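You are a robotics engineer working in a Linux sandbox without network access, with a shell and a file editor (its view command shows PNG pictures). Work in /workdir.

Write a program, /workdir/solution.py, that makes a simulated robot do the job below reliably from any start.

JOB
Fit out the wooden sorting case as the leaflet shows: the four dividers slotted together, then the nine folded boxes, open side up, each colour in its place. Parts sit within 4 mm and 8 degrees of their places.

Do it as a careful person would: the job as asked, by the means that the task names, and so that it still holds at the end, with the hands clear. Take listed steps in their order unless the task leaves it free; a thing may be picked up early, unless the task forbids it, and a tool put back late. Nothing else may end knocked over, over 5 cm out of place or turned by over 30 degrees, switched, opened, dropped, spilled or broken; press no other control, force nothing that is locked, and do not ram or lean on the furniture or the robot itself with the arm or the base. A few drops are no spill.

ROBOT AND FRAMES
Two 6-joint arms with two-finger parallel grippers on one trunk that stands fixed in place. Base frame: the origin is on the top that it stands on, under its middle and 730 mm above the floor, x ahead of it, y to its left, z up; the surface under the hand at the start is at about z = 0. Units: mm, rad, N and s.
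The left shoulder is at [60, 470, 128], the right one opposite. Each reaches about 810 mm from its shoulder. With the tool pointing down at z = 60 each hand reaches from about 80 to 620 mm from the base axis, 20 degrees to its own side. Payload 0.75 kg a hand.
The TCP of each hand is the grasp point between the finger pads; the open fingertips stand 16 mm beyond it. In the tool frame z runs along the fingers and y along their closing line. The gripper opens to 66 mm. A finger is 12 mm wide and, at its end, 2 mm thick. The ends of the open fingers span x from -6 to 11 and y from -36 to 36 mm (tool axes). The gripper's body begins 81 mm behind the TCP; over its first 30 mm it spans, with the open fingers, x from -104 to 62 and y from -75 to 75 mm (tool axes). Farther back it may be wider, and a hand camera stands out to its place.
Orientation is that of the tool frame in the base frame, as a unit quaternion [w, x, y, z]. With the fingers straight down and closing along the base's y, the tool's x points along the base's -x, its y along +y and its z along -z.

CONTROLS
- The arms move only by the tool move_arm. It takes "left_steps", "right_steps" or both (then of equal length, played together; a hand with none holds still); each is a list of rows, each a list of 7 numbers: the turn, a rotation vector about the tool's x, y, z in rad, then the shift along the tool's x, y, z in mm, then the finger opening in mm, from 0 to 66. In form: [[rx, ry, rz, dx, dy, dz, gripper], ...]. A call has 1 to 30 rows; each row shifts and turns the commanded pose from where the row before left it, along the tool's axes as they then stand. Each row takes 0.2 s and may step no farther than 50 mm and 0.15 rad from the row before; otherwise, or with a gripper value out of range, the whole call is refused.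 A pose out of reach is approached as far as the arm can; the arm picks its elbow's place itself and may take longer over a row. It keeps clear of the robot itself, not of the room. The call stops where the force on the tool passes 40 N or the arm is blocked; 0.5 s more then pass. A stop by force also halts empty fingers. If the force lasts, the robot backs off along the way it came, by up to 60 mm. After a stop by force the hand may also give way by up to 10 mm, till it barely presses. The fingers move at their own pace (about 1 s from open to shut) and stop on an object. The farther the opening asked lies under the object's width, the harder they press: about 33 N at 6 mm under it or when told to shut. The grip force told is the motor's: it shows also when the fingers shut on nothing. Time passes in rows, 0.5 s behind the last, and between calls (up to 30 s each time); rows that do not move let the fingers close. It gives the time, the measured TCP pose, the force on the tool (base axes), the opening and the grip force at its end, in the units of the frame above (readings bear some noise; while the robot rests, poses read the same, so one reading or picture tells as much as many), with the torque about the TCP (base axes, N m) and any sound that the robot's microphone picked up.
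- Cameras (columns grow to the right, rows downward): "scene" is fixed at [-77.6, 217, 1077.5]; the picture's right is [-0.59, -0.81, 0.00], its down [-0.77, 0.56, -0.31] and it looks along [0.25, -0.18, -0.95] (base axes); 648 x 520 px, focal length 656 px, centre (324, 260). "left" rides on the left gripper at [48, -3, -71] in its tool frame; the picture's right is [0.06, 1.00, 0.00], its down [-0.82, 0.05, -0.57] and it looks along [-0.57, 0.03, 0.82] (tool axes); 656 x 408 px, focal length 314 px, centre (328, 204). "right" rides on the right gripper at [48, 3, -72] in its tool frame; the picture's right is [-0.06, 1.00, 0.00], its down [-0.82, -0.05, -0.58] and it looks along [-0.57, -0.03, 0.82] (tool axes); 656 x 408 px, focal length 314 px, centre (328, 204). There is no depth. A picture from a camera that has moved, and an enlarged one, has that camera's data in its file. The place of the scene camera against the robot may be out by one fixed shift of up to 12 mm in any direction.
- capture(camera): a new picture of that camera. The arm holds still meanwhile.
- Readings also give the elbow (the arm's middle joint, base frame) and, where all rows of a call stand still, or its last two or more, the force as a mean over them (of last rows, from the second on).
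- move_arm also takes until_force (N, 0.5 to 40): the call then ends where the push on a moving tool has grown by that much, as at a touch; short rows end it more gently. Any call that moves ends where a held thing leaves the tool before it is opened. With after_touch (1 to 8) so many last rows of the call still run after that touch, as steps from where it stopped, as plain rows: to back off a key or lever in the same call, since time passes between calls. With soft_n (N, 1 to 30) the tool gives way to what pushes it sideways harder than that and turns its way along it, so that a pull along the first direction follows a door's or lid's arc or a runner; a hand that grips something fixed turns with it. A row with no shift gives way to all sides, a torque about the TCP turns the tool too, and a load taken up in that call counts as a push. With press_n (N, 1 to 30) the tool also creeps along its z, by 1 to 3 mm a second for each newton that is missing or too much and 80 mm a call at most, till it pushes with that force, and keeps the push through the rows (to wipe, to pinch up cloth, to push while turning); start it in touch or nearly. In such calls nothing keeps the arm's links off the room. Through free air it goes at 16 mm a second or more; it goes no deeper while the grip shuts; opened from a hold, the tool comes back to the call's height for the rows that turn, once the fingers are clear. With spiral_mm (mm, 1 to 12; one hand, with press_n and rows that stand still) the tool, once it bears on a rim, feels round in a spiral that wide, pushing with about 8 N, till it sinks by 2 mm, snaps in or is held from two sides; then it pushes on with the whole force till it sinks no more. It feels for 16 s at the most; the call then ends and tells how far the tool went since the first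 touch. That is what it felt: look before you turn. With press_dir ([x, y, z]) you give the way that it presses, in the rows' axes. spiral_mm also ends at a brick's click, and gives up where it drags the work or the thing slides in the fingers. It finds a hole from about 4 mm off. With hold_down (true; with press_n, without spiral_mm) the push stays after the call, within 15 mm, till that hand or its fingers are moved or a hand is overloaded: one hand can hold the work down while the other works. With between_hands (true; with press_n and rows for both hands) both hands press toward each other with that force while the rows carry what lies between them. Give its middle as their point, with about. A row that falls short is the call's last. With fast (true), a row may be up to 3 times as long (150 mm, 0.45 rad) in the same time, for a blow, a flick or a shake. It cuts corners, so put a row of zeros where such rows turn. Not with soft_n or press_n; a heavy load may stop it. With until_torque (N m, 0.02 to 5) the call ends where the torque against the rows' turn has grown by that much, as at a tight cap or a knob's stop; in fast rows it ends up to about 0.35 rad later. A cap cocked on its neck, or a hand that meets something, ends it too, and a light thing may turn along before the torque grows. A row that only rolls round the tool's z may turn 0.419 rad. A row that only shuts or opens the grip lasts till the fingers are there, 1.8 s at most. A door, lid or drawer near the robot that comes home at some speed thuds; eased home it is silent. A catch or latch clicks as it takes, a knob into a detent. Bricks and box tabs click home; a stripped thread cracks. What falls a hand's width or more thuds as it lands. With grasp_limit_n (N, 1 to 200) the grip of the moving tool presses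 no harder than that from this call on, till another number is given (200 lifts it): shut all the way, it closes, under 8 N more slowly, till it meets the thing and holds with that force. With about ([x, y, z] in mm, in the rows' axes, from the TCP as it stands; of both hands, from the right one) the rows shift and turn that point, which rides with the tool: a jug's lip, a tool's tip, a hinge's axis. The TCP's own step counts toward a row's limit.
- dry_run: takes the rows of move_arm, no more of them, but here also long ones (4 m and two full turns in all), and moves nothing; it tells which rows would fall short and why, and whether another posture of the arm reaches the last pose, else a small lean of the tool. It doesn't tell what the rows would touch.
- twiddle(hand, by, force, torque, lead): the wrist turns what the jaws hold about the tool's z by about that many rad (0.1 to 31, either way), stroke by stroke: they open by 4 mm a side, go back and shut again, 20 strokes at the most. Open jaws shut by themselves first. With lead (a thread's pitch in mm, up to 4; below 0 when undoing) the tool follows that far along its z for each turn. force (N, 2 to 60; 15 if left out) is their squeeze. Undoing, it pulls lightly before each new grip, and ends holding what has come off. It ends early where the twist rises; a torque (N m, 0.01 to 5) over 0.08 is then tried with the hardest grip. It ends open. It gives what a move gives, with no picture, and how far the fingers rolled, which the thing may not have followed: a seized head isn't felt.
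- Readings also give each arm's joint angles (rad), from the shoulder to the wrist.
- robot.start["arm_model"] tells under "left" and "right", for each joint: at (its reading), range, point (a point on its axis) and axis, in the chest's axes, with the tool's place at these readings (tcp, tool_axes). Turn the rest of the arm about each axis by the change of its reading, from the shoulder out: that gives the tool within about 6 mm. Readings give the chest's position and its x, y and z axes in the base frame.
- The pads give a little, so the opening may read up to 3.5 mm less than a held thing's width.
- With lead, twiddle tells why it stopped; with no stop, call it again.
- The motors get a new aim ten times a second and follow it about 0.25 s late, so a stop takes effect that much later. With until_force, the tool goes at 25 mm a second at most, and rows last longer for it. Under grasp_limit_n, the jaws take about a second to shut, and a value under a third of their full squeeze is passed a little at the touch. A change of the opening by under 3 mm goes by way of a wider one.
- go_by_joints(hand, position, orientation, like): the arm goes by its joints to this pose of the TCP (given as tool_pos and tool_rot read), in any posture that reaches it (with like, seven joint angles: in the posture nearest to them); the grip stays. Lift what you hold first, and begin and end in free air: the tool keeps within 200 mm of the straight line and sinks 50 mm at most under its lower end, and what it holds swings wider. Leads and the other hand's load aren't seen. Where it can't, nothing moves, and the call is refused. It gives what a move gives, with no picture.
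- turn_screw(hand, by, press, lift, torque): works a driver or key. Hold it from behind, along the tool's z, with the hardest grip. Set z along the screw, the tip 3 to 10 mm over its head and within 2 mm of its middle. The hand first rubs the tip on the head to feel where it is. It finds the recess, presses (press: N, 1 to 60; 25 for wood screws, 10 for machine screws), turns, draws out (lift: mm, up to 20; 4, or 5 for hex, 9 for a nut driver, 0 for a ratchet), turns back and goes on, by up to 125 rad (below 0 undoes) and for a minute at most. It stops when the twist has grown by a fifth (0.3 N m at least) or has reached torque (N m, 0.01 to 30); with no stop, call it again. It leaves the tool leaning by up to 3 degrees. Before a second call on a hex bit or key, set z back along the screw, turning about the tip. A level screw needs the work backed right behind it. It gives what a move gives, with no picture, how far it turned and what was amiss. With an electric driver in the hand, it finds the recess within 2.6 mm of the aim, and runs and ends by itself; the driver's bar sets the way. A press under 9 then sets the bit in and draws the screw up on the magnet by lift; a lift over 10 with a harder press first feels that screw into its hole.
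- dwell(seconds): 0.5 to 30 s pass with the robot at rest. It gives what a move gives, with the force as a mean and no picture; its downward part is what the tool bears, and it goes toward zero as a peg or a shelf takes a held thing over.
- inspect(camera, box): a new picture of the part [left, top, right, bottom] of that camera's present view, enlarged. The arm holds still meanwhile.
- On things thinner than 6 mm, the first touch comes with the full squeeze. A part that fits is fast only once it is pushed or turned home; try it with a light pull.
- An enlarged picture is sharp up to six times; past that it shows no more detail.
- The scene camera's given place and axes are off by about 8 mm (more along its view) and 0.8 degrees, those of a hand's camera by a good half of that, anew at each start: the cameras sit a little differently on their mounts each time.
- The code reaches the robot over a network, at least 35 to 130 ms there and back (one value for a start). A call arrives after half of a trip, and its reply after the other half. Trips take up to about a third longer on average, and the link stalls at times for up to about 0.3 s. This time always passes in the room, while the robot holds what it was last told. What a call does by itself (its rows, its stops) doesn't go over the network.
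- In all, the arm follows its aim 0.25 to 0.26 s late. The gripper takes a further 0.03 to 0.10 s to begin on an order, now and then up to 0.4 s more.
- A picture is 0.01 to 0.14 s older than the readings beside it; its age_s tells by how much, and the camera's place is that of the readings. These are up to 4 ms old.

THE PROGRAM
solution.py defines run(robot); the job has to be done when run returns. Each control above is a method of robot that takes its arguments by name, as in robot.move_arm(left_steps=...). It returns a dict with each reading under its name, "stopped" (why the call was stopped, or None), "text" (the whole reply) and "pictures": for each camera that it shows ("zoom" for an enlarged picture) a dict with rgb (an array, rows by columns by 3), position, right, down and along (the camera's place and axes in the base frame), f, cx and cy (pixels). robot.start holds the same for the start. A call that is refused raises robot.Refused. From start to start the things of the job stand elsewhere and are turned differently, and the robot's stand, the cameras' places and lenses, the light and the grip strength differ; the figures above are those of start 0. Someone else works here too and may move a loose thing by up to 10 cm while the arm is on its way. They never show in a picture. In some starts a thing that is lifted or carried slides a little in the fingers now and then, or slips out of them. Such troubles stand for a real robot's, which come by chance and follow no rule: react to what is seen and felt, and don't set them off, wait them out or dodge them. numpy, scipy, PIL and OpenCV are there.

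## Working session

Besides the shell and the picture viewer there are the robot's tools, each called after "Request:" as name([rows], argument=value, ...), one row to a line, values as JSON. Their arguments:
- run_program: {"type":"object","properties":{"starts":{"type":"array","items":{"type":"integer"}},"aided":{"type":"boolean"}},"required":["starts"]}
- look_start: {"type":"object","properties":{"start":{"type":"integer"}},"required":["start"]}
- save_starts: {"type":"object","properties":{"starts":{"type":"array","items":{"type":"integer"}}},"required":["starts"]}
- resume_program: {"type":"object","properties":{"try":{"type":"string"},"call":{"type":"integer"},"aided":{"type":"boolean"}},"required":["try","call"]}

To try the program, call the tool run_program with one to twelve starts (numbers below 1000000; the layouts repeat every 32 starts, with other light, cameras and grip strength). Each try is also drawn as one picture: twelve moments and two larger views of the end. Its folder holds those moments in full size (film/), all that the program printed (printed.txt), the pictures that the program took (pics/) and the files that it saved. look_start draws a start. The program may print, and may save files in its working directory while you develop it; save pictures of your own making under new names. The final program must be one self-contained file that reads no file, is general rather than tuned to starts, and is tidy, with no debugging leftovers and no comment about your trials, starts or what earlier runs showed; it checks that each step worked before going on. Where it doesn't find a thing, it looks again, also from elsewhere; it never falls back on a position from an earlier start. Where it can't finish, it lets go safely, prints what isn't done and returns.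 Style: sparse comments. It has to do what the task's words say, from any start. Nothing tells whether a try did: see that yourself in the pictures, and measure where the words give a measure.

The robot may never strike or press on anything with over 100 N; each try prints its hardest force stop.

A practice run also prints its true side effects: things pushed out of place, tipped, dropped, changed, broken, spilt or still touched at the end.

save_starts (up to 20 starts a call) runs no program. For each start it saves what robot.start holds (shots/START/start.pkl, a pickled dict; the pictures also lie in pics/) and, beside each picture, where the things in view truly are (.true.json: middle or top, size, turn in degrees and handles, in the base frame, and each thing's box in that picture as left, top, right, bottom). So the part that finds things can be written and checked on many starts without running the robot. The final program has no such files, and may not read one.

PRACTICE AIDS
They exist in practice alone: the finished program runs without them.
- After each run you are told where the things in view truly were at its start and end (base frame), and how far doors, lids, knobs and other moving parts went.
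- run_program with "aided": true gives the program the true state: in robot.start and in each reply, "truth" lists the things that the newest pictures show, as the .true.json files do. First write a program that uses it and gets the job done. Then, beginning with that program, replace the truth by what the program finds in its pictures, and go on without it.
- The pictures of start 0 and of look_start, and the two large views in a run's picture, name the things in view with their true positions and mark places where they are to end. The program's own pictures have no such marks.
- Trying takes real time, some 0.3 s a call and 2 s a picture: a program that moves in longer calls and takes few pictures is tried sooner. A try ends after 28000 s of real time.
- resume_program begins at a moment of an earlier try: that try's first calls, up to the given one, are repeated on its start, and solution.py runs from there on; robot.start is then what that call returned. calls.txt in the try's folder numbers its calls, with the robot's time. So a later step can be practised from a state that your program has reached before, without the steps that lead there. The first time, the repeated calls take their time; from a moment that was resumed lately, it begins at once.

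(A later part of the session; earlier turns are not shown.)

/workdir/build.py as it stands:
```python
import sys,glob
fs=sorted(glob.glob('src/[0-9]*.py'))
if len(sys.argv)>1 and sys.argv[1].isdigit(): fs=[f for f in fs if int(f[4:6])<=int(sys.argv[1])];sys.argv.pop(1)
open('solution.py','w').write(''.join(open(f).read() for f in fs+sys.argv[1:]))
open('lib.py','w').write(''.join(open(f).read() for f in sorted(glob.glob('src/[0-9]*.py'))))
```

Request:
run_program(starts=[4,28,36,13,10,32])

```text
start 4: the program ran to its end; ended at 766 s after 423 calls; force stops 0; side effects: none; picture: runs/024_start4/film.png
truly, at the start (base frame, mm): wooden sorting case middle [308.0, 96.0, 20.0], turned -90.0 degrees; dark divider middle [170.0, 242.0, 17.0], turned 79.0 degrees; dark divider middle [391.0, 427.0, 17.0], turned 140.0 degrees; white divider middle [231.0, 353.0, 17.0], turned -83.0 degrees; white divider middle [441.0, 109.0, 17.0], turned -88.0 degrees; red card cell middle [113.0, -110.0, 19.0], turned 26.0 degrees; orange card cell middle [379.0, -162.0, 23.0], turned -64.0 degrees; yellow card cell middle [374.0, -239.0, 23.0], turned -1.0 degrees; green card cell middle [227.0, -242.0, 23.0], turned 174.0 degrees; teal card cell middle [475.0, -182.0, 23.0], turned 85.0 degrees; blue card cell middle [153.0, 45.0, 23.0], turned 13.0 degrees; purple card cell middle [425.0, -77.0, 23.0], turned 104.0 degrees; pink card cell middle [306.0, -382.0, 14.0], turned -100.0 degrees; white card cell middle [119.0, -257.0, 20.0], turned 102.0 degrees; sorting case board middle [401.0, 85.0, 8.0], turned -90.0 degrees; sorting case leaflet middle [567.0, 85.0, 142.0], turned -90.0 degrees
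truly, at the end (base frame, mm): wooden sorting case middle [308.0, 96.0, 20.0], turned -90.0 degrees; dark divider middle [278.0, 96.0, 23.0], turned 90.0 degrees; dark divider middle [339.0, 96.0, 23.0], turned 90.0 degrees; white divider middle [309.0, 127.0, 23.0], turned 0.0 degrees; white divider middle [309.0, 66.0, 23.0], turned 0.0 degrees; red card cell middle [370.0, 158.0, 29.0], turned 0.0 degrees; orange card cell middle [368.0, 96.0, 29.0], turned -89.0 degrees; yellow card cell middle [369.0, 33.0, 29.0], turned 0.0 degrees; green card cell middle [308.0, 158.0, 29.0], turned -179.0 degrees; teal card cell middle [308.0, 95.0, 29.0], turned -89.0 degrees; blue card cell middle [308.0, 34.0, 29.0], turned 0.0 degrees; purple card cell middle [246.0, 157.0, 29.0], turned -90.0 degrees; pink card cell middle [248.0, 97.0, 29.0], turned -90.0 degrees; white card cell middle [250.0, 35.0, 29.0], turned 90.0 degrees
All parts are in place.
time 765.9 cpu 86

start 28: the program ran to its end; ended at 781 s after 461 calls; force stops 0; side effects: none; picture: runs/024_start28/film.png
truly, at the start (base frame, mm): wooden sorting case middle [315.0, 96.0, 20.0], turned -92.0 degrees; dark divider middle [224.0, 333.0, 17.0], turned -92.0 degrees; dark divider middle [308.0, 421.0, 17.0], turned 89.0 degrees; white divider middle [284.0, 331.0, 17.0], turned -92.0 degrees; white divider middle [404.0, 326.0, 17.0], turned -92.0 degrees; red card cell middle [261.0, -78.0, 23.0], turned 139.0 degrees; orange card cell middle [45.0, -251.0, 14.0], turned -43.0 degrees; yellow card cell middle [158.0, -66.0, 23.0], turned 2.0 degrees; green card cell middle [206.0, -332.0, 14.0], turned 120.0 degrees; teal card cell middle [174.0, -180.0, 23.0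], turned 20.0 degrees; blue card cell middle [460.0, -269.0, 23.0], turned -43.0 degrees; purple card cell middle [173.0, 149.0, 23.0], turned 87.0 degrees; pink card cell middle [169.0, 13.0, 23.0], turned 177.0 degrees; white card cell middle [305.0, -298.0, 19.0], turned 39.0 degrees; sorting case board middle [407.0, 81.0, 8.0], turned -92.0 degrees; sorting case leaflet middle [573.0, 74.0, 142.0], turned -92.0 degrees
truly, at the end (base frame, mm): wooden sorting case middle [315.0, 96.0, 20.0], turned -92.0 degrees; dark divider middle [346.0, 95.0, 23.0], turned -92.0 degrees; dark divider middle [285.0, 98.0, 23.0], turned 88.0 degrees; white divider middle [317.0, 127.0, 23.0], turned -2.0 degrees; white divider middle [314.0, 66.0, 23.0], turned -2.0 degrees; red card cell middle [379.0, 156.0, 29.0], turned 177.0 degrees; orange card cell middle [376.0, 95.0, 29.0], turned -92.0 degrees; yellow card cell middle [375.0, 33.0, 29.0], turned -92.0 degrees; green card cell middle [317.0, 158.0, 29.0], turned 88.0 degrees; teal card cell middle [318.0, 96.0, 29.0], turned -2.0 degrees; blue card cell middle [315.0, 34.0, 29.0], turned -3.0 degrees; purple card cell middle [256.0, 161.0, 29.0], turned 88.0 degrees; pink card cell middle [252.0, 99.0, 29.0], turned 178.0 degrees; white card cell middle [251.0, 38.0, 29.0], turned 88.0 degrees
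Trying again: the red box is not seen to sit in its cell.
All parts are in place.
time 781.4 cpu 72

start 36: the program ran to its end; ended at 759 s after 445 calls; force stops 0; side effects: none; picture: runs/024_start36/film.png
truly, at the start (base frame, mm): wooden sorting case middle [308.0, 96.0, 20.0], turned -90.0 degrees; dark divider middle [170.0, 242.0, 17.0], turned 79.0 degrees; dark divider middle [391.0, 427.0, 17.0], turned 140.0 degrees; white divider middle [231.0, 353.0, 17.0], turned -83.0 degrees; white divider middle [441.0, 109.0, 17.0], turned -88.0 degrees; red card cell middle [113.0, -110.0, 19.0], turned 26.0 degrees; orange card cell middle [379.0, -162.0, 23.0], turned -64.0 degrees; yellow card cell middle [374.0, -239.0, 23.0], turned -1.0 degrees; green card cell middle [227.0, -242.0, 23.0], turned 174.0 degrees; teal card cell middle [475.0, -182.0, 23.0], turned 85.0 degrees; blue card cell middle [153.0, 45.0, 23.0], turned 13.0 degrees; purple card cell middle [425.0, -77.0, 23.0], turned 104.0 degrees; pink card cell middle [306.0, -382.0, 14.0], turned -100.0 degrees; white card cell middle [119.0, -257.0, 20.0], turned 102.0 degrees; sorting case board middle [401.0, 85.0, 8.0], turned -90.0 degrees; sorting case leaflet middle [567.0, 85.0, 142.0], turned -90.0 degrees
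truly, at the end (base frame, mm): wooden sorting case middle [308.0, 96.0, 20.0], turned -90.0 degrees; dark divider middle [339.0, 96.0, 23.0], turned 90.0 degrees; dark divider middle [277.0, 96.0, 23.0], turned 90.0 degrees; white divider middle [308.0, 127.0, 23.0], turned 0.0 degrees; white divider middle [308.0, 66.0, 23.0], turned 0.0 degrees; red card cell middle [370.0, 160.0, 29.0], turned 1.0 degrees; orange card cell middle [369.0, 97.0, 29.0], turned -90.0 degrees; yellow card cell middle [371.0, 35.0, 29.0], turned 1.0 degrees; green card cell middle [308.0, 158.0, 29.0], turned -180.0 degrees; teal card cell middle [307.0, 95.0, 29.0], turned 0.0 degrees; blue card cell middle [308.0, 35.0, 29.0], turned 0.0 degrees; purple card cell middle [246.0, 158.0, 29.0], turned -179.0 degrees; pink card cell middle [247.0, 96.0, 29.0], turned -90.0 degrees; white card cell middle [248.0, 34.0, 29.0], turned 90.0 degrees
All parts are in place.
time 758.8 cpu 85

start 13: the program ran to its end; ended at 722 s after 433 calls; force stops 0; side effects: none; picture: runs/024_start13/film.png
truly, at the start (base frame, mm): wooden sorting case middle [331.0, 85.0, 20.0], turned -90.0 degrees; dark divider middle [412.0, 376.0, 17.0], turned 90.0 degrees; dark divider middle [328.0, 364.0, 17.0], turned 87.0 degrees; white divider middle [291.0, 318.0, 17.0], turned -90.0 degrees; white divider middle [192.0, 283.0, 17.0], turned -99.0 degrees; red card cell middle [169.0, -348.0, 14.0], turned 116.0 degrees; orange card cell middle [398.0, -174.0, 23.0], turned -13.0 degrees; yellow card cell middle [129.0, -152.0, 19.0], turned 28.0 degrees; green card cell middle [167.0, -238.0, 23.0], turned -98.0 degrees; teal card cell middle [248.0, -145.0, 23.0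], turned -51.0 degrees; blue card cell middle [164.0, 97.0, 23.0], turned -14.0 degrees; purple card cell middle [311.0, -375.0, 14.0], turned -7.0 degrees; pink card cell middle [498.0, -270.0, 23.0], turned -47.0 degrees; white card cell middle [323.0, -245.0, 23.0], turned -88.0 degrees; sorting case board middle [423.0, 73.0, 8.0], turned -90.0 degrees; sorting case leaflet middle [589.0, 72.0, 142.0], turned -90.0 degrees
truly, at the end (base frame, mm): wooden sorting case middle [331.0, 85.0, 20.0], turned -90.0 degrees; dark divider middle [300.0, 85.0, 23.0], turned 90.0 degrees; dark divider middle [361.0, 84.0, 23.0], turned 90.0 degrees; white divider middle [330.0, 116.0, 23.0], turned 0.0 degrees; white divider middle [330.0, 54.0, 23.0], turned 180.0 degrees; red card cell middle [392.0, 146.0, 29.0], turned 90.0 degrees; orange card cell middle [393.0, 85.0, 29.0], turned -1.0 degrees; yellow card cell middle [392.0, 23.0, 29.0], turned 0.0 degrees; green card cell middle [330.0, 147.0, 29.0], turned -90.0 degrees; teal card cell middle [331.0, 85.0, 29.0], turned -90.0 degrees; blue card cell middle [330.0, 23.0, 29.0], turned 0.0 degrees; purple card cell middle [269.0, 147.0, 29.0], turned 0.0 degrees; pink card cell middle [269.0, 86.0, 29.0], turned -90.0 degrees; white card cell middle [268.0, 23.0, 29.0], turned -90.0 degrees
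All parts are in place.
time 722.3 cpu 75

start 10: the program ran to its end; ended at 806 s after 449 calls; force stops 0; side effects: none; picture: runs/024_start10/film.png
truly, at the start (base frame, mm): wooden sorting case middle [367.0, 76.0, 20.0], turned 0.0 degrees; dark divider middle [197.0, 270.0, 17.0], turned -67.0 degrees; dark divider middle [324.0, 302.0, 17.0], turned -83.0 degrees; white divider middle [291.0, 313.0, 17.0], turned -90.0 degrees; white divider middle [451.0, 380.0, 17.0], turned 133.0 degrees; red card cell middle [251.0, -93.0, 23.0], turned 148.0 degrees; orange card cell middle [478.0, -184.0, 23.0], turned -91.0 degrees; yellow card cell middle [406.0, -103.0, 23.0], turned -167.0 degrees; green card cell middle [182.0, 44.0, 23.0], turned 23.0 degrees; teal card cell middle [149.0, -117.0, 21.0], turned -170.0 degrees; blue card cell middle [139.0, -197.0, 20.0], turned 111.0 degrees; purple card cell middle [305.0, -263.0, 23.0], turned -51.0 degrees; pink card cell middle [393.0, -266.0, 23.0], turned -62.0 degrees; white card cell middle [156.0, -340.0, 14.0], turned 41.0 degrees; sorting case board middle [424.0, 68.0, 8.0], turned -90.0 degrees; sorting case leaflet middle [590.0, 68.0, 142.0], turned -90.0 degrees
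truly, at the end (base frame, mm): wooden sorting case middle [367.0, 76.0, 20.0], turned 0.0 degrees; dark divider middle [367.0, 107.0, 23.0], turned 0.0 degrees; dark divider middle [367.0, 46.0, 23.0], turned 0.0 degrees; white divider middle [397.0, 76.0, 23.0], turned -90.0 degrees; white divider middle [336.0, 76.0, 23.0], turned 90.0 degrees; red card cell middle [304.0, 138.0, 29.0], turned -180.0 degrees; orange card cell middle [366.0, 137.0, 29.0], turned 90.0 degrees; yellow card cell middle [427.0, 136.0, 29.0], turned -180.0 degrees; green card cell middle [304.0, 75.0, 29.0], turned 0.0 degrees; teal card cell middle [366.0, 76.0, 29.0], turned 180.0 degrees; blue card cell middle [428.0, 76.0, 29.0], turned 180.0 degrees; purple card cell middle [306.0, 12.0, 29.0], turned 0.0 degrees; pink card cell middle [367.0, 13.0, 29.0], turned -91.0 degrees; white card cell middle [429.0, 13.0, 29.0], turned -91.0 degrees
All parts are in place.
time 806.1 cpu 76

start 32: the program ran to its end; ended at 735 s after 441 calls; force stops 0; side effects: none; picture: runs/024_start32/film.png
truly, at the start (base frame, mm): wooden sorting case middle [279.0, 82.0, 20.0], turned -90.0 degrees; dark divider middle [88.0, 161.0, 8.0], turned -96.0 degrees; dark divider middle [411.0, 220.0, 17.0], turned 92.0 degrees; white divider middle [239.0, 315.0, 17.0], turned -90.0 degrees; white divider middle [299.0, 343.0, 17.0], turned 63.0 degrees; red card cell middle [107.0, -33.0, 23.0], turned -49.0 degrees; orange card cell middle [205.0, -119.0, 23.0], turned -95.0 degrees; yellow card cell middle [245.0, -374.0, 14.0], turned -10.0 degrees; green card cell middle [220.0, -243.0, 23.0], turned -109.0 degrees; teal card cell middle [98.0, -226.0, 21.0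], turned 136.0 degrees; blue card cell middle [49.0, -317.0, 14.0], turned -82.0 degrees; purple card cell middle [319.0, -154.0, 23.0], turned -80.0 degrees; pink card cell middle [113.0, -113.0, 23.0], turned -93.0 degrees; white card cell middle [367.0, -363.0, 14.0], turned 142.0 degrees; sorting case board middle [372.0, 70.0, 8.0], turned -90.0 degrees; sorting case leaflet middle [538.0, 70.0, 142.0], turned -90.0 degrees
truly, at the end (base frame, mm): wooden sorting case middle [279.0, 82.0, 20.0], turned -90.0 degrees; dark divider middle [249.0, 82.0, 23.0], turned -90.0 degrees; dark divider middle [310.0, 82.0, 23.0], turned 90.0 degrees; white divider middle [279.0, 113.0, 23.0], turned 0.0 degrees; white divider middle [279.0, 51.0, 23.0], turned 0.0 degrees; red card cell middle [338.0, 144.0, 29.0], turned -90.0 degrees; orange card cell middle [340.0, 83.0, 29.0], turned -90.0 degrees; yellow card cell middle [341.0, 20.0, 29.0], turned -90.0 degrees; green card cell middle [279.0, 144.0, 29.0], turned 180.0 degrees; teal card cell middle [279.0, 81.0, 29.0], turned 0.0 degrees; blue card cell middle [280.0, 20.0, 29.0], turned 0.0 degrees; purple card cell middle [218.0, 144.0, 29.0], turned -90.0 degrees; pink card cell middle [217.0, 82.0, 29.0], turned -90.0 degrees; white card cell middle [218.0, 19.0, 29.0], turned -180.0 degrees
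All parts are in place.
time 735.1 cpu 72
```

```bash
cd /workdir && rm -rf src_old7 && cp -r src src_old7 && python build.py && python -W error -c "import solution" && wc solution.py && md5sum solution.py && awk 'length>120' solution.py | wc -l; grep -n "open(\|pickle\|truth\|DBG\|FAULT\|import \|print(" solution.py; grep -n "#" solution.py | cut -c1-130
```

```text
  2153  12461 103193 solution.py
dc1bbd882fe0646de595689320e6d17c  solution.py
0
6:import collections
7:import contextlib
8:import copy
9:import functools
10:import itertools
12:import cv2
13:import numpy as np
14:from scipy.spatial.transform import Rotation
2109:                print(f"Trying again: {trouble}.")
2150:        print(f"Giving up: {trouble}.")
2153:    print("Not in place: " + ", ".join(missing) + "." if missing else "All parts are in place.")
25:# ---------------------------------------------------------------- poses
134:# ---------------------------------------------------------------- the things and their shapes
289:# ---------------------------------------------------------------- the arms
297:# Convex pieces of the +y finger when shut, and the rest of the hand, in the tool frame.
486:# ---------------------------------------------------------------- pictures
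557:# Hue in degrees, saturation, and brightness against the mat's, once the mat has its true tint.
697:# ---------------------------------------------------------------- fitting shapes to pictures
855:# ---------------------------------------------------------------- the table and the ways across it
1052:# ---------------------------------------------------------------- calibration
1121:# ---------------------------------------------------------------- looking
1228:    # ------------------------------------------------------------ getting its bearings
1380:    # ------------------------------------------------------------ finding and following things
1568:# ---------------------------------------------------------------- picking up and putting down
1813:# ---------------------------------------------------------------- the job
1862:    # ------------------------------------------------------------ planning
1924:    # ------------------------------------------------------------ putting parts in
1971:        # The fingertips stay over the rim, or they would push the case as they open.
2056:    # ------------------------------------------------------------ the whole of it
```

Request:
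run_program(starts=[34,38,40,41,55,43,47,53,56,57,67,71])

```text
start 34: the program ran to its end; ended at 834 s after 479 calls; force stops 0; side effects: none; picture: runs/025_start34/film.png
truly, at the start (base frame, mm): wooden sorting case middle [317.0, 106.0, 20.0], turned -87.0 degrees; dark divider middle [108.0, 330.0, 15.0], turned 32.0 degrees; dark divider middle [347.0, 394.0, 17.0], turned 100.0 degrees; white divider middle [248.0, 390.0, 17.0], turned -82.0 degrees; white divider middle [385.0, 342.0, 17.0], turned -87.0 degrees; red card cell middle [465.0, -326.0, 14.0], turned -55.0 degrees; orange card cell middle [499.0, -150.0, 23.0], turned 180.0 degrees; yellow card cell middle [302.0, -169.0, 23.0], turned -122.0 degrees; green card cell middle [390.0, -140.0, 23.0], turned 128.0 degrees; teal card cell middle [143.0, -236.0, 20.0], turned 38.0 degrees; blue card cell middle [318.0, -56.0, 23.0], turned -85.0 degrees; purple card cell middle [406.0, -52.0, 23.0], turned -84.0 degrees; pink card cell middle [280.0, -343.0, 14.0], turned -10.0 degrees; white card cell middle [167.0, -141.0, 23.0], turned 159.0 degrees; sorting case board middle [410.0, 98.0, 8.0], turned -87.0 degrees; sorting case leaflet middle [576.0, 106.0, 142.0], turned -87.0 degrees
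truly, at the end (base frame, mm): wooden sorting case middle [317.0, 106.0, 20.0], turned -87.0 degrees; dark divider middle [347.0, 108.0, 23.0], turned 93.0 degrees; dark divider middle [286.0, 105.0, 23.0], turned 93.0 degrees; white divider middle [318.0, 76.0, 23.0], turned 3.0 degrees; white divider middle [315.0, 137.0, 23.0], turned -177.0 degrees; red card cell middle [374.0, 169.0, 29.0], turned -87.0 degrees; orange card cell middle [377.0, 109.0, 29.0], turned -177.0 degrees; yellow card cell middle [381.0, 47.0, 29.0], turned -177.0 degrees; green card cell middle [313.0, 167.0, 29.0], turned 93.0 degrees; teal card cell middle [314.0, 106.0, 29.0], turned 3.0 degrees; blue card cell middle [319.0, 44.0, 29.0], turned -88.0 degrees; purple card cell middle [251.0, 164.0, 29.0], turned 3.0 degrees; pink card cell middle [255.0, 103.0, 29.0], turned 2.0 degrees; white card cell middle [258.0, 41.0, 29.0], turned -177.0 degrees
Trying again: the dark divider did not slide in.
All parts are in place.

start 38: the program ran to its end; ended at 717 s after 418 calls; force stops 0; side effects: none; picture: runs/025_start38/film.png
truly, at the start (base frame, mm): wooden sorting case middle [277.0, 57.0, 20.0], turned -90.0 degrees; dark divider middle [84.0, 260.0, 15.0], turned 150.0 degrees; dark divider middle [299.0, 290.0, 17.0], turned -90.0 degrees; white divider middle [239.0, 290.0, 17.0], turned -90.0 degrees; white divider middle [428.0, 339.0, 17.0], turned 15.0 degrees; red card cell middle [230.0, -234.0, 23.0], turned -9.0 degrees; orange card cell middle [373.0, -398.0, 14.0], turned -116.0 degrees; yellow card cell middle [167.0, -159.0, 23.0], turned 87.0 degrees; green card cell middle [323.0, -218.0, 23.0], turned 52.0 degrees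; teal card cell middle [247.0, -425.0, 14.0], turned 116.0 degrees; blue card cell middle [91.0, -133.0, 21.0], turned 81.0 degrees; purple card cell middle [336.0, -105.0, 23.0], turned -165.0 degrees; pink card cell middle [93.0, -249.0, 22.0], turned -68.0 degrees; white card cell middle [349.0, -306.0, 23.0], turned 138.0 degrees; sorting case board middle [369.0, 44.0, 8.0], turned -90.0 degrees; sorting case leaflet middle [535.0, 43.0, 142.0], turned -90.0 degrees
truly, at the end (base frame, mm): wooden sorting case middle [277.0, 57.0, 20.0], turned -90.0 degrees; dark divider middle [246.0, 57.0, 23.0], turned 90.0 degrees; dark divider middle [307.0, 57.0, 23.0], turned -90.0 degrees; white divider middle [277.0, 26.0, 23.0], turned 180.0 degrees; white divider middle [277.0, 88.0, 23.0], turned 0.0 degrees; red card cell middle [337.0, 118.0, 29.0], turned -1.0 degrees; orange card cell middle [340.0, 56.0, 29.0], turned -90.0 degrees; yellow card cell middle [338.0, -5.0, 29.0], turned 89.0 degrees; green card cell middle [277.0, 118.0, 29.0], turned -1.0 degrees; teal card cell middle [277.0, 57.0, 29.0], turned 90.0 degrees; blue card cell middle [276.0, -6.0, 29.0], turned 90.0 degrees; purple card cell middle [214.0, 118.0, 29.0], turned -90.0 degrees; pink card cell middle [216.0, 56.0, 29.0], turned 179.0 degrees; white card cell middle [214.0, -5.0, 29.0], turned 179.0 degrees
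All parts are in place.

start 40: the program ran to its end; ended at 708 s after 403 calls; force stops 0; side effects: none; picture: runs/025_start40/film.png
truly, at the start (base frame, mm): wooden sorting case middle [328.0, 2.0, 20.0], turned -91.0 degrees; dark divider middle [132.0, 200.0, 15.0], turned 1.0 degrees; dark divider middle [304.0, 224.0, 17.0], turned 177.0 degrees; white divider middle [469.0, 284.0, 17.0], turned -155.0 degrees; white divider middle [174.0, 318.0, 17.0], turned 100.0 degrees; red card cell middle [214.0, -227.0, 23.0], turned -144.0 degrees; orange card cell middle [402.0, -329.0, 23.0], turned -95.0 degrees; yellow card cell middle [305.0, -468.0, 14.0], turned 149.0 degrees; green card cell middle [392.0, -250.0, 23.0], turned 177.0 degrees; teal card cell middle [75.0, -303.0, 14.0], turned 75.0 degrees; blue card cell middle [493.0, -302.0, 23.0], turned -76.0 degrees; purple card cell middle [415.0, -150.0, 23.0], turned 85.0 degrees; pink card cell middle [156.0, 18.0, 23.0], turned -75.0 degrees; white card cell middle [305.0, -252.0, 23.0], turned -166.0 degrees; sorting case board middle [420.0, -12.0, 8.0], turned -91.0 degrees; sorting case leaflet middle [586.0, -15.0, 142.0], turned -91.0 degrees
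truly, at the end (base frame, mm): wooden sorting case middle [328.0, 2.0, 20.0], turned -91.0 degrees; dark divider middle [358.0, 1.0, 23.0], turned 89.0 degrees; dark divider middle [297.0, 3.0, 23.0], turned 89.0 degrees; white divider middle [328.0, 33.0, 23.0], turned 179.0 degrees; white divider middle [327.0, -29.0, 23.0], turned -1.0 degrees; red card cell middle [390.0, 63.0, 29.0], turned 179.0 degrees; orange card cell middle [391.0, -1.0, 29.0], turned -91.0 degrees; yellow card cell middle [390.0, -61.0, 29.0], turned 179.0 degrees; green card cell middle [330.0, 63.0, 29.0], turned 179.0 degrees; teal card cell middle [329.0, 2.0, 29.0], turned 89.0 degrees; blue card cell middle [326.0, -60.0, 29.0], turned -1.0 degrees; purple card cell middle [269.0, 63.0, 29.0], turned 88.0 degrees; pink card cell middle [265.0, 3.0, 29.0], turned -91.0 degrees; white card cell middle [266.0, -60.0, 29.0], turned 179.0 degrees
All parts are in place.

start 41: the program ran to its end; ended at 814 s after 491 calls; force stops 0; side effects: none; picture: runs/025_start41/film.png
truly, at the start (base frame, mm): wooden sorting case middle [341.0, -5.0, 20.0], turned 173.0 degrees; dark divider middle [204.0, 288.0, 17.0], turned -135.0 degrees; dark divider middle [410.0, 385.0, 17.0], turned -93.0 degrees; white divider middle [289.0, 315.0, 17.0], turned -90.0 degrees; white divider middle [447.0, 359.0, 17.0], turned 96.0 degrees; red card cell middle [502.0, -246.0, 23.0], turned -78.0 degrees; orange card cell middle [360.0, -253.0, 23.0], turned 73.0 degrees; yellow card cell middle [177.0, 58.0, 23.0], turned -107.0 degrees; green card cell middle [411.0, -164.0, 23.0], turned -87.0 degrees; teal card cell middle [266.0, -165.0, 23.0], turned -114.0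 degrees; blue card cell middle [146.0, -209.0, 21.0], turned 73.0 degrees; purple card cell middle [494.0, -377.0, 14.0], turned 68.0 degrees; pink card cell middle [379.0, -366.0, 14.0], turned -33.0 degrees; white card cell middle [148.0, -356.0, 14.0], turned -29.0 degrees; sorting case board middle [422.0, 70.0, 8.0], turned -90.0 degrees; sorting case leaflet middle [588.0, 70.0, 142.0], turned -90.0 degrees
truly, at the end (base frame, mm): wooden sorting case middle [340.0, -4.0, 20.0], turned 173.0 degrees; dark divider middle [336.0, -34.0, 23.0], turned 173.0 degrees; dark divider middle [344.0, 27.0, 23.0], turned -7.0 degrees; white divider middle [371.0, -8.0, 23.0], turned -97.0 degrees; white divider middle [310.0, 0.0, 23.0], turned 83.0 degrees; red card cell middle [287.0, 65.0, 29.0], turned -97.0 degrees; orange card cell middle [350.0, 56.0, 29.0], turned 83.0 degrees; yellow card cell middle [408.0, 49.0, 29.0], turned -97.0 degrees; green card cell middle [280.0, 3.0, 29.0], turned -97.0 degrees; teal card cell middle [341.0, -4.0, 29.0], turned -97.0 degrees; blue card cell middle [403.0, -13.0, 29.0], turned -7.0 degrees; purple card cell middle [272.0, -58.0, 29.0], turned 82.0 degrees; pink card cell middle [330.0, -65.0, 29.0], turned -8.0 degrees; white card cell middle [391.0, -74.0, 29.0], turned 173.0 degrees
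Trying again: the dark divider did not slide in.
Trying again: the white divider did not slide in.
All parts are in place.

start 55: the program ran to its end; ended at 799 s after 477 calls; force stops 0; side effects: none; picture: runs/025_start55/film.png
truly, at the start (base frame, mm): wooden sorting case middle [309.0, 205.0, 20.0], turned -92.0 degrees; dark divider middle [197.0, 507.0, 17.0], turned -63.0 degrees; dark divider middle [336.0, 438.0, 17.0], turned -92.0 degrees; white divider middle [294.0, 505.0, 17.0], turned -102.0 degrees; white divider middle [441.0, 475.0, 17.0], turned 36.0 degrees; red card cell middle [402.0, -46.0, 23.0], turned -154.0 degrees; orange card cell middle [268.0, -234.0, 14.0], turned 148.0 degrees; yellow card cell middle [177.0, 59.0, 23.0], turned 38.0 degrees; green card cell middle [478.0, -136.0, 23.0], turned 58.0 degrees; teal card cell middle [75.0, -175.0, 14.0], turned -91.0 degrees; blue card cell middle [240.0, -36.0, 23.0], turned 9.0 degrees; purple card cell middle [385.0, 41.0, 23.0], turned -89.0 degrees; pink card cell middle [415.0, -266.0, 14.0], turned -25.0 degrees; white card cell middle [143.0, -31.0, 23.0], turned -15.0 degrees; sorting case board middle [401.0, 190.0, 8.0], turned -92.0 degrees; sorting case leaflet middle [567.0, 185.0, 142.0], turned -92.0 degrees
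truly, at the end (base frame, mm): wooden sorting case middle [309.0, 205.0, 20.0], turned -92.0 degrees; dark divider middle [278.0, 206.0, 23.0], turned -92.0 degrees; dark divider middle [339.0, 204.0, 23.0], turned -92.0 degrees; white divider middle [309.0, 236.0, 23.0], turned 178.0 degrees; white divider middle [307.0, 175.0, 23.0], turned -2.0 degrees; red card cell middle [371.0, 264.0, 29.0], turned 178.0 degrees; orange card cell middle [370.0, 203.0, 29.0], turned 179.0 degrees; yellow card cell middle [367.0, 142.0, 29.0], turned -2.0 degrees; green card cell middle [311.0, 267.0, 29.0], turned 88.0 degrees; teal card cell middle [309.0, 205.0, 29.0], turned -92.0 degrees; blue card cell middle [306.0, 145.0, 29.0], turned -2.0 degrees; purple card cell middle [248.0, 269.0, 29.0], turned -92.0 degrees; pink card cell middle [246.0, 208.0, 29.0], turned -2.0 degrees; white card cell middle [245.0, 146.0, 29.0], turned -2.0 degrees; sorting case board middle [401.0, 190.0, 8.0], turned -92.0 degrees; sorting case leaflet middle [567.0, 185.0, 142.0], turned -92.0 degrees
All parts are in place.

start 43: the program ran to its end; ended at 632 s after 397 calls; force stops 0; side effects: none; picture: runs/025_start43/film.png
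truly, at the start (base frame, mm): wooden sorting case middle [249.0, 32.0, 20.0], turned -13.0 degrees; dark divider middle [147.0, 303.0, 17.0], turned -107.0 degrees; dark divider middle [15.0, 245.0, 8.0], turned -91.0 degrees; white divider middle [239.0, 265.0, 17.0], turned -90.0 degrees; white divider middle [417.0, 335.0, 17.0], turned 99.0 degrees; red card cell middle [309.0, -428.0, 14.0], turned -48.0 degrees; orange card cell middle [388.0, -296.0, 23.0], turned 69.0 degrees; yellow card cell middle [292.0, -210.0, 23.0], turned -161.0 degrees; green card cell middle [407.0, -417.0, 14.0], turned -133.0 degrees; teal card cell middle [209.0, -223.0, 23.0], turned 18.0 degrees; blue card cell middle [273.0, -130.0, 23.0], turned -88.0 degrees; purple card cell middle [375.0, -189.0, 23.0], turned 24.0 degrees; pink card cell middle [80.0, -293.0, 19.0], turned -102.0 degrees; white card cell middle [190.0, -312.0, 23.0], turned -83.0 degrees; sorting case board middle [372.0, 20.0, 8.0], turned -90.0 degrees; sorting case leaflet middle [538.0, 20.0, 142.0], turned -90.0 degrees
truly, at the end (base frame, mm): wooden sorting case middle [249.0, 32.0, 20.0], turned -13.0 degrees; dark divider middle [242.0, 2.0, 23.0], turned 167.0 degrees; dark divider middle [256.0, 62.0, 23.0], turned -13.0 degrees; white divider middle [219.0, 39.0, 23.0], turned -103.0 degrees; white divider middle [279.0, 25.0, 23.0], turned 76.0 degrees; red card cell middle [202.0, 107.0, 29.0], turned -103.0 degrees; orange card cell middle [264.0, 92.0, 29.0], turned 77.0 degrees; yellow card cell middle [323.0, 77.0, 29.0], turned 166.0 degrees; green card cell middle [189.0, 46.0, 29.0], turned -103.0 degrees; teal card cell middle [249.0, 31.0, 29.0], turned -13.0 degrees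; blue card cell middle [310.0, 18.0, 29.0], turned -104.0 degrees; purple card cell middle [175.0, -13.0, 29.0], turned -13.0 degrees; pink card cell middle [235.0, -27.0, 29.0], turned -103.0 degrees; white card cell middle [294.0, -42.0, 29.0], turned -103.0 degrees
All parts are in place.

start 47: the program ran to its end; ended at 711 s after 414 calls; force stops 0; side effects: none; picture: runs/025_start47/film.png
truly, at the start (base frame, mm): wooden sorting case middle [321.0, 99.0, 20.0], turned -88.0 degrees; dark divider middle [198.0, 297.0, 17.0], turned 92.0 degrees; dark divider middle [228.0, 408.0, 17.0], turned -79.0 degrees; white divider middle [123.0, 281.0, 15.0], turned -119.0 degrees; white divider middle [442.0, 353.0, 17.0], turned -19.0 degrees; red card cell middle [513.0, -229.0, 23.0], turned -177.0 degrees; orange card cell middle [365.0, -147.0, 23.0], turned -165.0 degrees; yellow card cell middle [280.0, -63.0, 23.0], turned -155.0 degrees; green card cell middle [240.0, -289.0, 19.0], turned 164.0 degrees; teal card cell middle [158.0, 26.0, 23.0], turned -71.0 degrees; blue card cell middle [277.0, -143.0, 23.0], turned 180.0 degrees; purple card cell middle [408.0, -61.0, 23.0], turned -85.0 degrees; pink card cell middle [191.0, -170.0, 23.0], turned 0.0 degrees; white card cell middle [414.0, -254.0, 23.0], turned -145.0 degrees; sorting case board middle [414.0, 90.0, 8.0], turned -88.0 degrees; sorting case leaflet middle [580.0, 95.0, 142.0], turned -88.0 degrees
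truly, at the end (base frame, mm): wooden sorting case middle [321.0, 99.0, 20.0], turned -88.0 degrees; dark divider middle [352.0, 99.0, 23.0], turned 92.0 degrees; dark divider middle [291.0, 98.0, 23.0], turned -88.0 degrees; white divider middle [322.0, 68.0, 23.0], turned -178.0 degrees; white divider middle [320.0, 130.0, 23.0], turned 2.0 degrees; red card cell middle [380.0, 163.0, 29.0], turned -178.0 degrees; orange card cell middle [383.0, 101.0, 29.0], turned -178.0 degrees; yellow card cell middle [385.0, 40.0, 29.0], turned -178.0 degrees; green card cell middle [320.0, 161.0, 29.0], turned -178.0 degrees; teal card cell middle [321.0, 98.0, 29.0], turned -88.0 degrees; blue card cell middle [323.0, 37.0, 29.0], turned -178.0 degrees; purple card cell middle [258.0, 157.0, 29.0], turned 2.0 degrees; pink card cell middle [261.0, 96.0, 29.0], turned 2.0 degrees; white card cell middle [262.0, 34.0, 29.0], turned -88.0 degrees
All parts are in place.

start 53: the program ran to its end; ended at 855 s after 508 calls; force stops 0; side effects: none; picture: runs/025_start53/film.png
truly, at the start (base frame, mm): wooden sorting case middle [360.0, 77.0, 20.0], turned -179.0 degrees; dark divider middle [168.0, 88.0, 17.0], turned 107.0 degrees; dark divider middle [349.0, 315.0, 17.0], turned -90.0 degrees; white divider middle [207.0, 346.0, 17.0], turned -148.0 degrees; white divider middle [388.0, 394.0, 17.0], turned -100.0 degrees; red card cell middle [238.0, -214.0, 23.0], turned -74.0 degrees; orange card cell middle [400.0, -346.0, 14.0], turned 123.0 degrees; yellow card cell middle [406.0, -162.0, 23.0], turned 20.0 degrees; green card cell middle [491.0, -299.0, 20.0], turned -59.0 degrees; teal card cell middle [184.0, -302.0, 20.0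], turned -109.0 degrees; blue card cell middle [156.0, -218.0, 23.0], turned 22.0 degrees; purple card cell middle [292.0, -77.0, 23.0], turned -15.0 degrees; pink card cell middle [319.0, -320.0, 14.0], turned 89.0 degrees; white card cell middle [119.0, -132.0, 14.0], turned -73.0 degrees; sorting case board middle [422.0, 70.0, 8.0], turned -90.0 degrees; sorting case leaflet middle [588.0, 70.0, 142.0], turned -90.0 degrees
truly, at the end (base frame, mm): wooden sorting case middle [360.0, 77.0, 20.0], turned -179.0 degrees; dark divider middle [360.0, 108.0, 23.0], turned -179.0 degrees; dark divider middle [361.0, 46.0, 23.0], turned -179.0 degrees; white divider middle [329.0, 76.0, 23.0], turned 91.0 degrees; white divider middle [391.0, 78.0, 23.0], turned -89.0 degrees; red card cell middle [425.0, 17.0, 29.0], turned -89.0 degrees; orange card cell middle [362.0, 15.0, 29.0], turned 91.0 degrees; yellow card cell middle [299.0, 14.0, 29.0], turned 1.0 degrees; green card cell middle [421.0, 78.0, 29.0], turned -89.0 degrees; teal card cell middle [361.0, 76.0, 29.0], turned -89.0 degrees; blue card cell middle [299.0, 74.0, 29.0], turned -89.0 degrees; purple card cell middle [421.0, 142.0, 29.0], turned 1.0 degrees; pink card cell middle [358.0, 139.0, 29.0], turned 92.0 degrees; white card cell middle [296.0, 138.0, 29.0], turned 1.0 degrees
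Trying again: the pink box is not seen to sit in its cell.
All parts are in place.

start 56: the program ran to its end; ended at 821 s after 486 calls; force stops 0; side effects: none; picture: runs/025_start56/film.png
truly, at the start (base frame, mm): wooden sorting case middle [186.0, 34.0, 20.0], turned 91.0 degrees; dark divider middle [114.0, 258.0, 17.0], turned -106.0 degrees; dark divider middle [278.0, 259.0, 17.0], turned -89.0 degrees; white divider middle [243.0, 335.0, 17.0], turned 86.0 degrees; white divider middle [201.0, 310.0, 17.0], turned 92.0 degrees; red card cell middle [276.0, -244.0, 23.0], turned 9.0 degrees; orange card cell middle [181.0, -334.0, 23.0], turned 119.0 degrees; yellow card cell middle [352.0, -209.0, 23.0], turned -14.0 degrees; green card cell middle [346.0, -56.0, 23.0], turned -73.0 degrees; teal card cell middle [433.0, -258.0, 23.0], turned -166.0 degrees; blue card cell middle [430.0, -345.0, 21.0], turned -114.0 degrees; purple card cell middle [246.0, -119.0, 23.0], turned -7.0 degrees; pink card cell middle [194.0, -213.0, 23.0], turned -120.0 degrees; white card cell middle [287.0, -317.0, 23.0], turned -86.0 degrees; sorting case leaflet middle [520.0, 18.0, 142.0], turned -89.0 degrees; sorting case board middle [354.0, 16.0, 8.0], turned -89.0 degrees
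truly, at the end (base frame, mm): wooden sorting case middle [186.0, 34.0, 20.0], turned 91.0 degrees; dark divider middle [216.0, 35.0, 23.0], turned -89.0 degrees; dark divider middle [155.0, 34.0, 23.0], turned -89.0 degrees; white divider middle [186.0, 3.0, 23.0], turned 1.0 degrees; white divider middle [186.0, 65.0, 23.0], turned -179.0 degrees; red card cell middle [247.0, 96.0, 29.0], turned 1.0 degrees; orange card cell middle [247.0, 34.0, 29.0], turned -179.0 degrees; yellow card cell middle [247.0, -27.0, 29.0], turned 1.0 degrees; green card cell middle [185.0, 96.0, 29.0], turned -90.0 degrees; teal card cell middle [185.0, 34.0, 29.0], turned -179.0 degrees; blue card cell middle [186.0, -27.0, 29.0], turned -90.0 degrees; purple card cell middle [124.0, 95.0, 29.0], turned 0.0 degrees; pink card cell middle [124.0, 32.0, 29.0], turned -89.0 degrees; white card cell middle [125.0, -28.0, 29.0], turned -89.0 degrees
Trying again: the dark divider does not show in the left hand.
Trying again: the dark divider does not show in the left hand.
Trying again: the dark divider does not show in the left hand.
Trying again: the dark divider does not show in the left hand.
All parts are in place.

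start 57: the program ran to its end; ended at 850 s after 517 calls; force stops 0; side effects: none; picture: runs/025_start57/film.png
truly, at the start (base frame, mm): wooden sorting case middle [241.0, 186.0, 20.0], turned 174.0 degrees; dark divider middle [202.0, 520.0, 17.0], turned 101.0 degrees; dark divider middle [324.0, 477.0, 17.0], turned 77.0 degrees; white divider middle [284.0, 428.0, 17.0], turned -89.0 degrees; white divider middle [434.0, 453.0, 17.0], turned -88.0 degrees; red card cell middle [136.0, -100.0, 19.0], turned 171.0 degrees; orange card cell middle [273.0, -252.0, 14.0], turned -167.0 degrees; yellow card cell middle [234.0, 33.0, 23.0], turned -87.0 degrees; green card cell middle [480.0, -144.0, 23.0], turned -145.0 degrees; teal card cell middle [179.0, -250.0, 14.0], turned -111.0 degrees; blue card cell middle [331.0, -48.0, 23.0], turned -111.0 degrees; purple card cell middle [432.0, 1.0, 23.0], turned -131.0 degrees; pink card cell middle [448.0, -228.0, 14.0], turned -83.0 degrees; white card cell middle [148.0, 26.0, 21.0], turned -84.0 degrees; sorting case board middle [419.0, 185.0, 8.0], turned -89.0 degrees; sorting case leaflet middle [585.0, 187.0, 142.0], turned -89.0 degrees
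truly, at the end (base frame, mm): wooden sorting case middle [242.0, 186.0, 20.0], turned 174.0 degrees; dark divider middle [239.0, 155.0, 23.0], turned 174.0 degrees; dark divider middle [245.0, 216.0, 23.0], turned -6.0 degrees; white divider middle [212.0, 189.0, 23.0], turned -96.0 degrees; white divider middle [273.0, 182.0, 23.0], turned -96.0 degrees; red card cell middle [188.0, 253.0, 29.0], turned 84.0 degrees; orange card cell middle [247.0, 247.0, 29.0], turned 174.0 degrees; yellow card cell middle [309.0, 241.0, 29.0], turned -96.0 degrees; green card cell middle [181.0, 192.0, 29.0], turned 174.0 degrees; teal card cell middle [241.0, 187.0, 29.0], turned -96.0 degrees; blue card cell middle [303.0, 181.0, 29.0], turned -95.0 degrees; purple card cell middle [177.0, 131.0, 29.0], turned -96.0 degrees; pink card cell middle [234.0, 122.0, 29.0], turned -96.0 degrees; white card cell middle [297.0, 118.0, 29.0], turned -96.0 degrees; sorting case board middle [419.0, 185.0, 8.0], turned -89.0 degrees; sorting case leaflet middle [585.0, 187.0, 142.0], turned -89.0 degrees
Trying again: the white divider does not show over its grooves.
All parts are in place.

start 67: the program ran to its end; ended at 636 s after 379 calls; force stops 0; side effects: none; picture: runs/025_start67/film.png
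truly, at the start (base frame, mm): wooden sorting case middle [238.0, -27.0, 20.0], turned -5.0 degrees; dark divider middle [279.0, 312.0, 17.0], turned -110.0 degrees; dark divider middle [389.0, 206.0, 17.0], turned -86.0 degrees; white divider middle [441.0, 246.0, 17.0], turned 78.0 degrees; white divider middle [143.0, 271.0, 9.0], turned -70.0 degrees; red card cell middle [436.0, -446.0, 14.0], turned 64.0 degrees; orange card cell middle [146.0, -301.0, 21.0], turned 152.0 degrees; yellow card cell middle [148.0, -216.0, 21.0], turned 66.0 degrees; green card cell middle [399.0, -316.0, 23.0], turned 96.0 degrees; teal card cell middle [315.0, -470.0, 14.0], turned -19.0 degrees; blue card cell middle [323.0, -180.0, 23.0], turned -88.0 degrees; purple card cell middle [246.0, -187.0, 23.0], turned 173.0 degrees; pink card cell middle [400.0, -31.0, 23.0], turned 167.0 degrees; white card cell middle [322.0, -299.0, 23.0], turned -74.0 degrees; sorting case board middle [422.0, -30.0, 8.0], turned -90.0 degrees; sorting case leaflet middle [588.0, -30.0, 142.0], turned -90.0 degrees
truly, at the end (base frame, mm): wooden sorting case middle [238.0, -27.0, 20.0], turned -5.0 degrees; dark divider middle [235.0, -58.0, 23.0], turned 175.0 degrees; dark divider middle [240.0, 3.0, 23.0], turned -5.0 degrees; white divider middle [207.0, -24.0, 23.0], turned 85.0 degrees; white divider middle [268.0, -30.0, 23.0], turned 85.0 degrees; red card cell middle [182.0, 38.0, 29.0], turned 85.0 degrees; orange card cell middle [243.0, 32.0, 29.0], turned 175.0 degrees; yellow card cell middle [305.0, 29.0, 29.0], turned 86.0 degrees; green card cell middle [176.0, -23.0, 29.0], turned 176.0 degrees; teal card cell middle [240.0, -28.0, 29.0], turned -5.0 degrees; blue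 card cell middle [300.0, -33.0, 29.0], turned -5.0 degrees; purple card cell middle [172.0, -83.0, 29.0], turned 175.0 degrees; pink card cell middle [233.0, -88.0, 29.0], turned 176.0 degrees; white card cell middle [294.0, -93.0, 29.0], turned -95.0 degrees
All parts are in place.

start 71: the program ran to its end; ended at 788 s after 429 calls; force stops 0; side effects: none; picture: runs/025_start71/film.png
truly, at the start (base frame, mm): wooden sorting case middle [353.0, -13.0, 20.0], turned -88.0 degrees; dark divider middle [347.0, 201.0, 17.0], turned 179.0 degrees; dark divider middle [113.0, 213.0, 9.0], turned 127.0 degrees; white divider middle [147.0, 34.0, 17.0], turned -98.0 degrees; white divider middle [408.0, 317.0, 17.0], turned 67.0 degrees; red card cell middle [311.0, -243.0, 23.0], turned -86.0 degrees; orange card cell middle [482.0, -429.0, 14.0], turned -47.0 degrees; yellow card cell middle [168.0, -112.0, 23.0], turned -175.0 degrees; green card cell middle [197.0, -256.0, 23.0], turned 128.0 degrees; teal card cell middle [371.0, -465.0, 14.0], turned 81.0 degrees; blue card cell middle [310.0, -159.0, 23.0], turned -87.0 degrees; purple card cell middle [398.0, -158.0, 23.0], turned -86.0 degrees; pink card cell middle [281.0, -444.0, 14.0], turned -67.0 degrees; white card cell middle [426.0, -239.0, 23.0], turned 75.0 degrees
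truly, at the end (base frame, mm): wooden sorting case middle [353.0, -13.0, 20.0], turned -88.0 degrees; dark divider middle [323.0, -13.0, 23.0], turned -88.0 degrees; dark divider middle [384.0, -12.0, 23.0], turned 92.0 degrees; white divider middle [354.0, -43.0, 23.0], turned -178.0 degrees; white divider middle [353.0, 18.0, 23.0], turned -178.0 degrees; red card cell middle [412.0, 49.0, 29.0], turned -89.0 degrees; orange card cell middle [416.0, -11.0, 29.0], turned -88.0 degrees; yellow card cell middle [415.0, -73.0, 29.0], turned -178.0 degrees; green card cell middle [351.0, 48.0, 29.0], turned 92.0 degrees; teal card cell middle [353.0, -13.0, 29.0], turned 91.0 degrees; blue card cell middle [355.0, -76.0, 29.0], turned -88.0 degrees; purple card cell middle [289.0, 47.0, 29.0], turned -88.0 degrees; pink card cell middle [291.0, -16.0, 29.0], turned -88.0 degrees; white card cell middle [292.0, -76.0, 29.0], turned 92.0 degrees
Trying again: the right arm was stopped on its way: stopped in row 1 (right hand): the held thing left the tool; the commanded pose is now the measured one.
All parts are in place.
```

```bash
cd /workdir && cp solution.py final_025.py && cat > ex/grade.py <<'E'
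import numpy as np,sys
# case x y yaw | 2 dark, 2 white, 9 boxes: x y yaw
def grade(name,row):
    a=np.array(row.replace(';',' ').split(),float).reshape(-1,3);c=a[0];g=30.67;best=None
    for k in(0,180):
        t=np.radians(c[2]+k);R=np.array([[np.cos(t),-np.sin(t)],[np.sin(t),np.cos(t)]]);L=(a[1:,:2]-c[:2])@R
        e=[np.hypot(p[0],abs(p[1])-g) for p in L[:2]]+[np.hypot(abs(p[0])-g,p[1]) for p in L[2:4]]
        assert L[0,1]*L[1,1]<0 and L[2,0]*L[3,0]<0
        e+=[np.hypot(p[0]-2*g*(i%3-1),p[1]-2*g*(1-i//3)) for i,p in enumerate(L[4:])]
        if best is None or max(e)<max(best):best=e
    ang=np.abs((a[1:,2]-c[2]+45)%90-45)
    print(name,'dividers max %.1f mm, boxes max %.1f mm, turn max %.0f deg'%(max(best[:4]),max(best[4:]),ang.max()))
for l in sys.stdin:
    if l.strip():grade(*l.split(':'))
E
python ex/grade.py <<'E'
34:317 106 -87;347 108 93;286 105 93;318 76 3;315 137 -177;374 169 -87;377 109 -177;381 47 -177;313 167 93;314 106 3;319 44 -88;251 164 3;255 103 2;258 41 -177
38:277 57 -90;246 57 90;307 57 -90;277 26 180;277 88 0;337 118 -1;340 56 -90;338 -5 89;277 118 -1;277 57 90;276 -6 90;214 118 -90;216 56 179;214 -5 179
40:328 2 -91;358 1 89;297 3 89;328 33 179;327 -29 -1;390 63 179;391 -1 -91;390 -61 179;330 63 179;329 2 89;326 -60 -1;269 63 88;265 3 -91;266 -60 179
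41:340 -4 173;336 -34 173;344 27 -7;371 -8 -97;310 0 83;287 65 -97;350 56 83;408 49 -97;280 3 -97;341 -4 -97;403 -13 -7;272 -58 82;330 -65 -8;391 -74 173
55:309 205 -92;278 206 -92;339 204 -92;309 236 178;307 175 -2;371 264 178;370 203 179;367 142 -2;311 267 88;309 205 -92;306 145 -2;248 269 -92;246 208 -2;245 146 -2
43:249 32 -13;242 2 167;256 62 -13;219 39 -103;279 25 76;202 107 -103;264 92 77;323 77 166;189 46 -103;249 31 -13;310 18 -104;175 -13 -13;235 -27 -103;294 -42 -103
47:321 99 -88;352 99 92;291 98 -88;322 68 -178;320 130 2;380 163 -178;383 101 -178;385 40 -178;320 161 -178;321 98 -88;323 37 -178;258 157 2;261 96 2;262 34 -88
53:360 77 -179;360 108 -179;361 46 -179;329 76 91;391 78 -89;425 17 -89;362 15 91;299 14 1;421 78 -89;361 76 -89;299 74 -89;421 142 1;358 139 92;296 138 1
56:186 34 91;216 35 -89;155 34 -89;186 3 1;186 65 -179;247 96 1;247 34 -179;247 -27 1;185 96 -90;185 34 -179;186 -27 -90;124 95 0;124 32 -89;125 -28 -89
57:242 186 174;239 155 174;245 216 -6;212 189 -96;273 182 -96;188 253 84;247 247 174;309 241 -96;181 192 174;241 187 -96;303 181 -95;177 131 -96;234 122 -96;297 118 -96
67:238 -27 -5;235 -58 175;240 3 -5;207 -24 85;268 -30 85;182 38 85;243 32 175;305 29 86;176 -23 176;240 -28 -5;300 -33 -5;172 -83 175;233 -88 176;294 -93 -95
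71:353 -13 -88;323 -13 -88;384 -12 92;354 -43 -178;353 18 -178;412 49 -89;416 -11 -88;415 -73 -178;351 48 92;353 -13 91;355 -76 -88;289 47 -88;291 -16 -88;292 -76 92
E
md5sum solution.py; grep -n "capture\|inspect" runs/025_start56/calls.txt | sed -n 20,75p | cut -c1-110; ls runs/025_start56/pics | grep png | sed -n 22,80p | tr '\n' ' '
```

```text
34 dividers max 0.9 mm, boxes max 3.0 mm, turn max 1 deg
38 dividers max 0.7 mm, boxes max 1.9 mm, turn max 1 deg
40 dividers max 0.8 mm, boxes max 2.6 mm, turn max 1 deg
41 dividers max 0.6 mm, boxes max 2.9 mm, turn max 1 deg
55 dividers max 1.1 mm, boxes max 1.9 mm, turn max 1 deg
43 dividers max 0.2 mm, boxes max 1.8 mm, turn max 1 deg
47 dividers max 1.1 mm, boxes max 1.6 mm, turn max 0 deg
53 dividers max 0.6 mm, boxes max 2.7 mm, turn max 1 deg
56 dividers max 0.8 mm, boxes max 1.6 mm, turn max 1 deg
57 dividers max 0.9 mm, boxes max 3.4 mm, turn max 1 deg
67 dividers max 0.9 mm, boxes max 2.2 mm, turn max 1 deg
71 dividers max 1.3 mm, boxes max 1.9 mm, turn max 1 deg
dc1bbd882fe0646de595689320e6d17c  solution.py
46:46 132.6 s capture
48:48 134.7 s capture
54:54 146.8 s capture
55:55 147.5 s inspect
56:56 148.6 s inspect
58:58 150.6 s inspect
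59:59 151.7 s inspect
61:61 157.4 s inspect
62:62 158.2 s inspect
66:66 163.6 s capture
67:67 164.3 s inspect
68:68 165.2 s inspect
70:70 167.4 s inspect
71:71 168.3 s inspect
73:73 175.2 s inspect
74:74 176.1 s inspect
83:83 193.9 s capture
85:85 197.5 s capture
87:87 199.6 s capture
93:93 209.1 s capture
94:94 209.7 s inspect
95:95 210.6 s inspect
97:97 212.7 s inspect
98:98 213.5 s inspect
100:100 220.2 s inspect
101:101 221.0 s inspect
103:103 224.1 s inspect
104:104 224.9 s inspect
125:125 262.4 s inspect
126:126 263.3 s inspect
128:128 265.8 s inspect
129:129 266.6 s inspect
134:134 278.0 s inspect
137:137 283.5 s capture
138:138 283.6 s inspect
140:140 286.7 s capture
142:142 291.0 s capture
146:146 297.3 s capture
152:152 310.3 s capture
153:153 310.9 s inspect
154:154 312.1 s inspect
157:157 316.0 s inspect
158:158 317.1 s inspect
160:160 322.8 s inspect
161:161 323.7 s inspect
165:165 329.0 s capture
166:166 329.6 s inspect
167:167 330.5 s inspect
169:169 332.6 s inspect
170:170 333.4 s inspect
172:172 340.2 s inspect
173:173 341.0 s inspect
175:175 343.7 s inspect
176:176 344.5 s inspect
185:185 361.8 s capture
187:187 365.3 s capture
056_left.png 058_left.png 060_left.png 068_right.png 069_zoom.png 070_zoom.png 072_zoom.png 073_zoom.png 076_zoom.png 077_zoom.png 081_right.png 082_zoom.png 083_zoom.png 086_zoom.png 087_zoom.png 089_zoom.png 090_zoom.png 101_left.png 104_left.png 106_left.png 113_right.png 114_zoom.png 115_zoom.png 117_zoom.png 118_zoom.png 121_zoom.png 122_zoom.png 124_zoom.png 125_zoom.png 149_zoom.png 150_zoom.png 152_zoom.png 153_zoom.png 159_zoom.png 162_left.png 163_zoom.png 165_left.png 168_left.png 172_left.png 179_right.png 180_zoom.png 181_zoom.png 184_zoom.png 185_zoom.png 187_zoom.png 188_zoom.png 193_right.png 194_zoom.png 195_zoom.png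 197_zoom.png 198_zoom.png 200_zoom.png 201_zoom.png 203_zoom.png 204_zoom.png 214_left.png 217_left.png 219_left.png 225_right.png 
```

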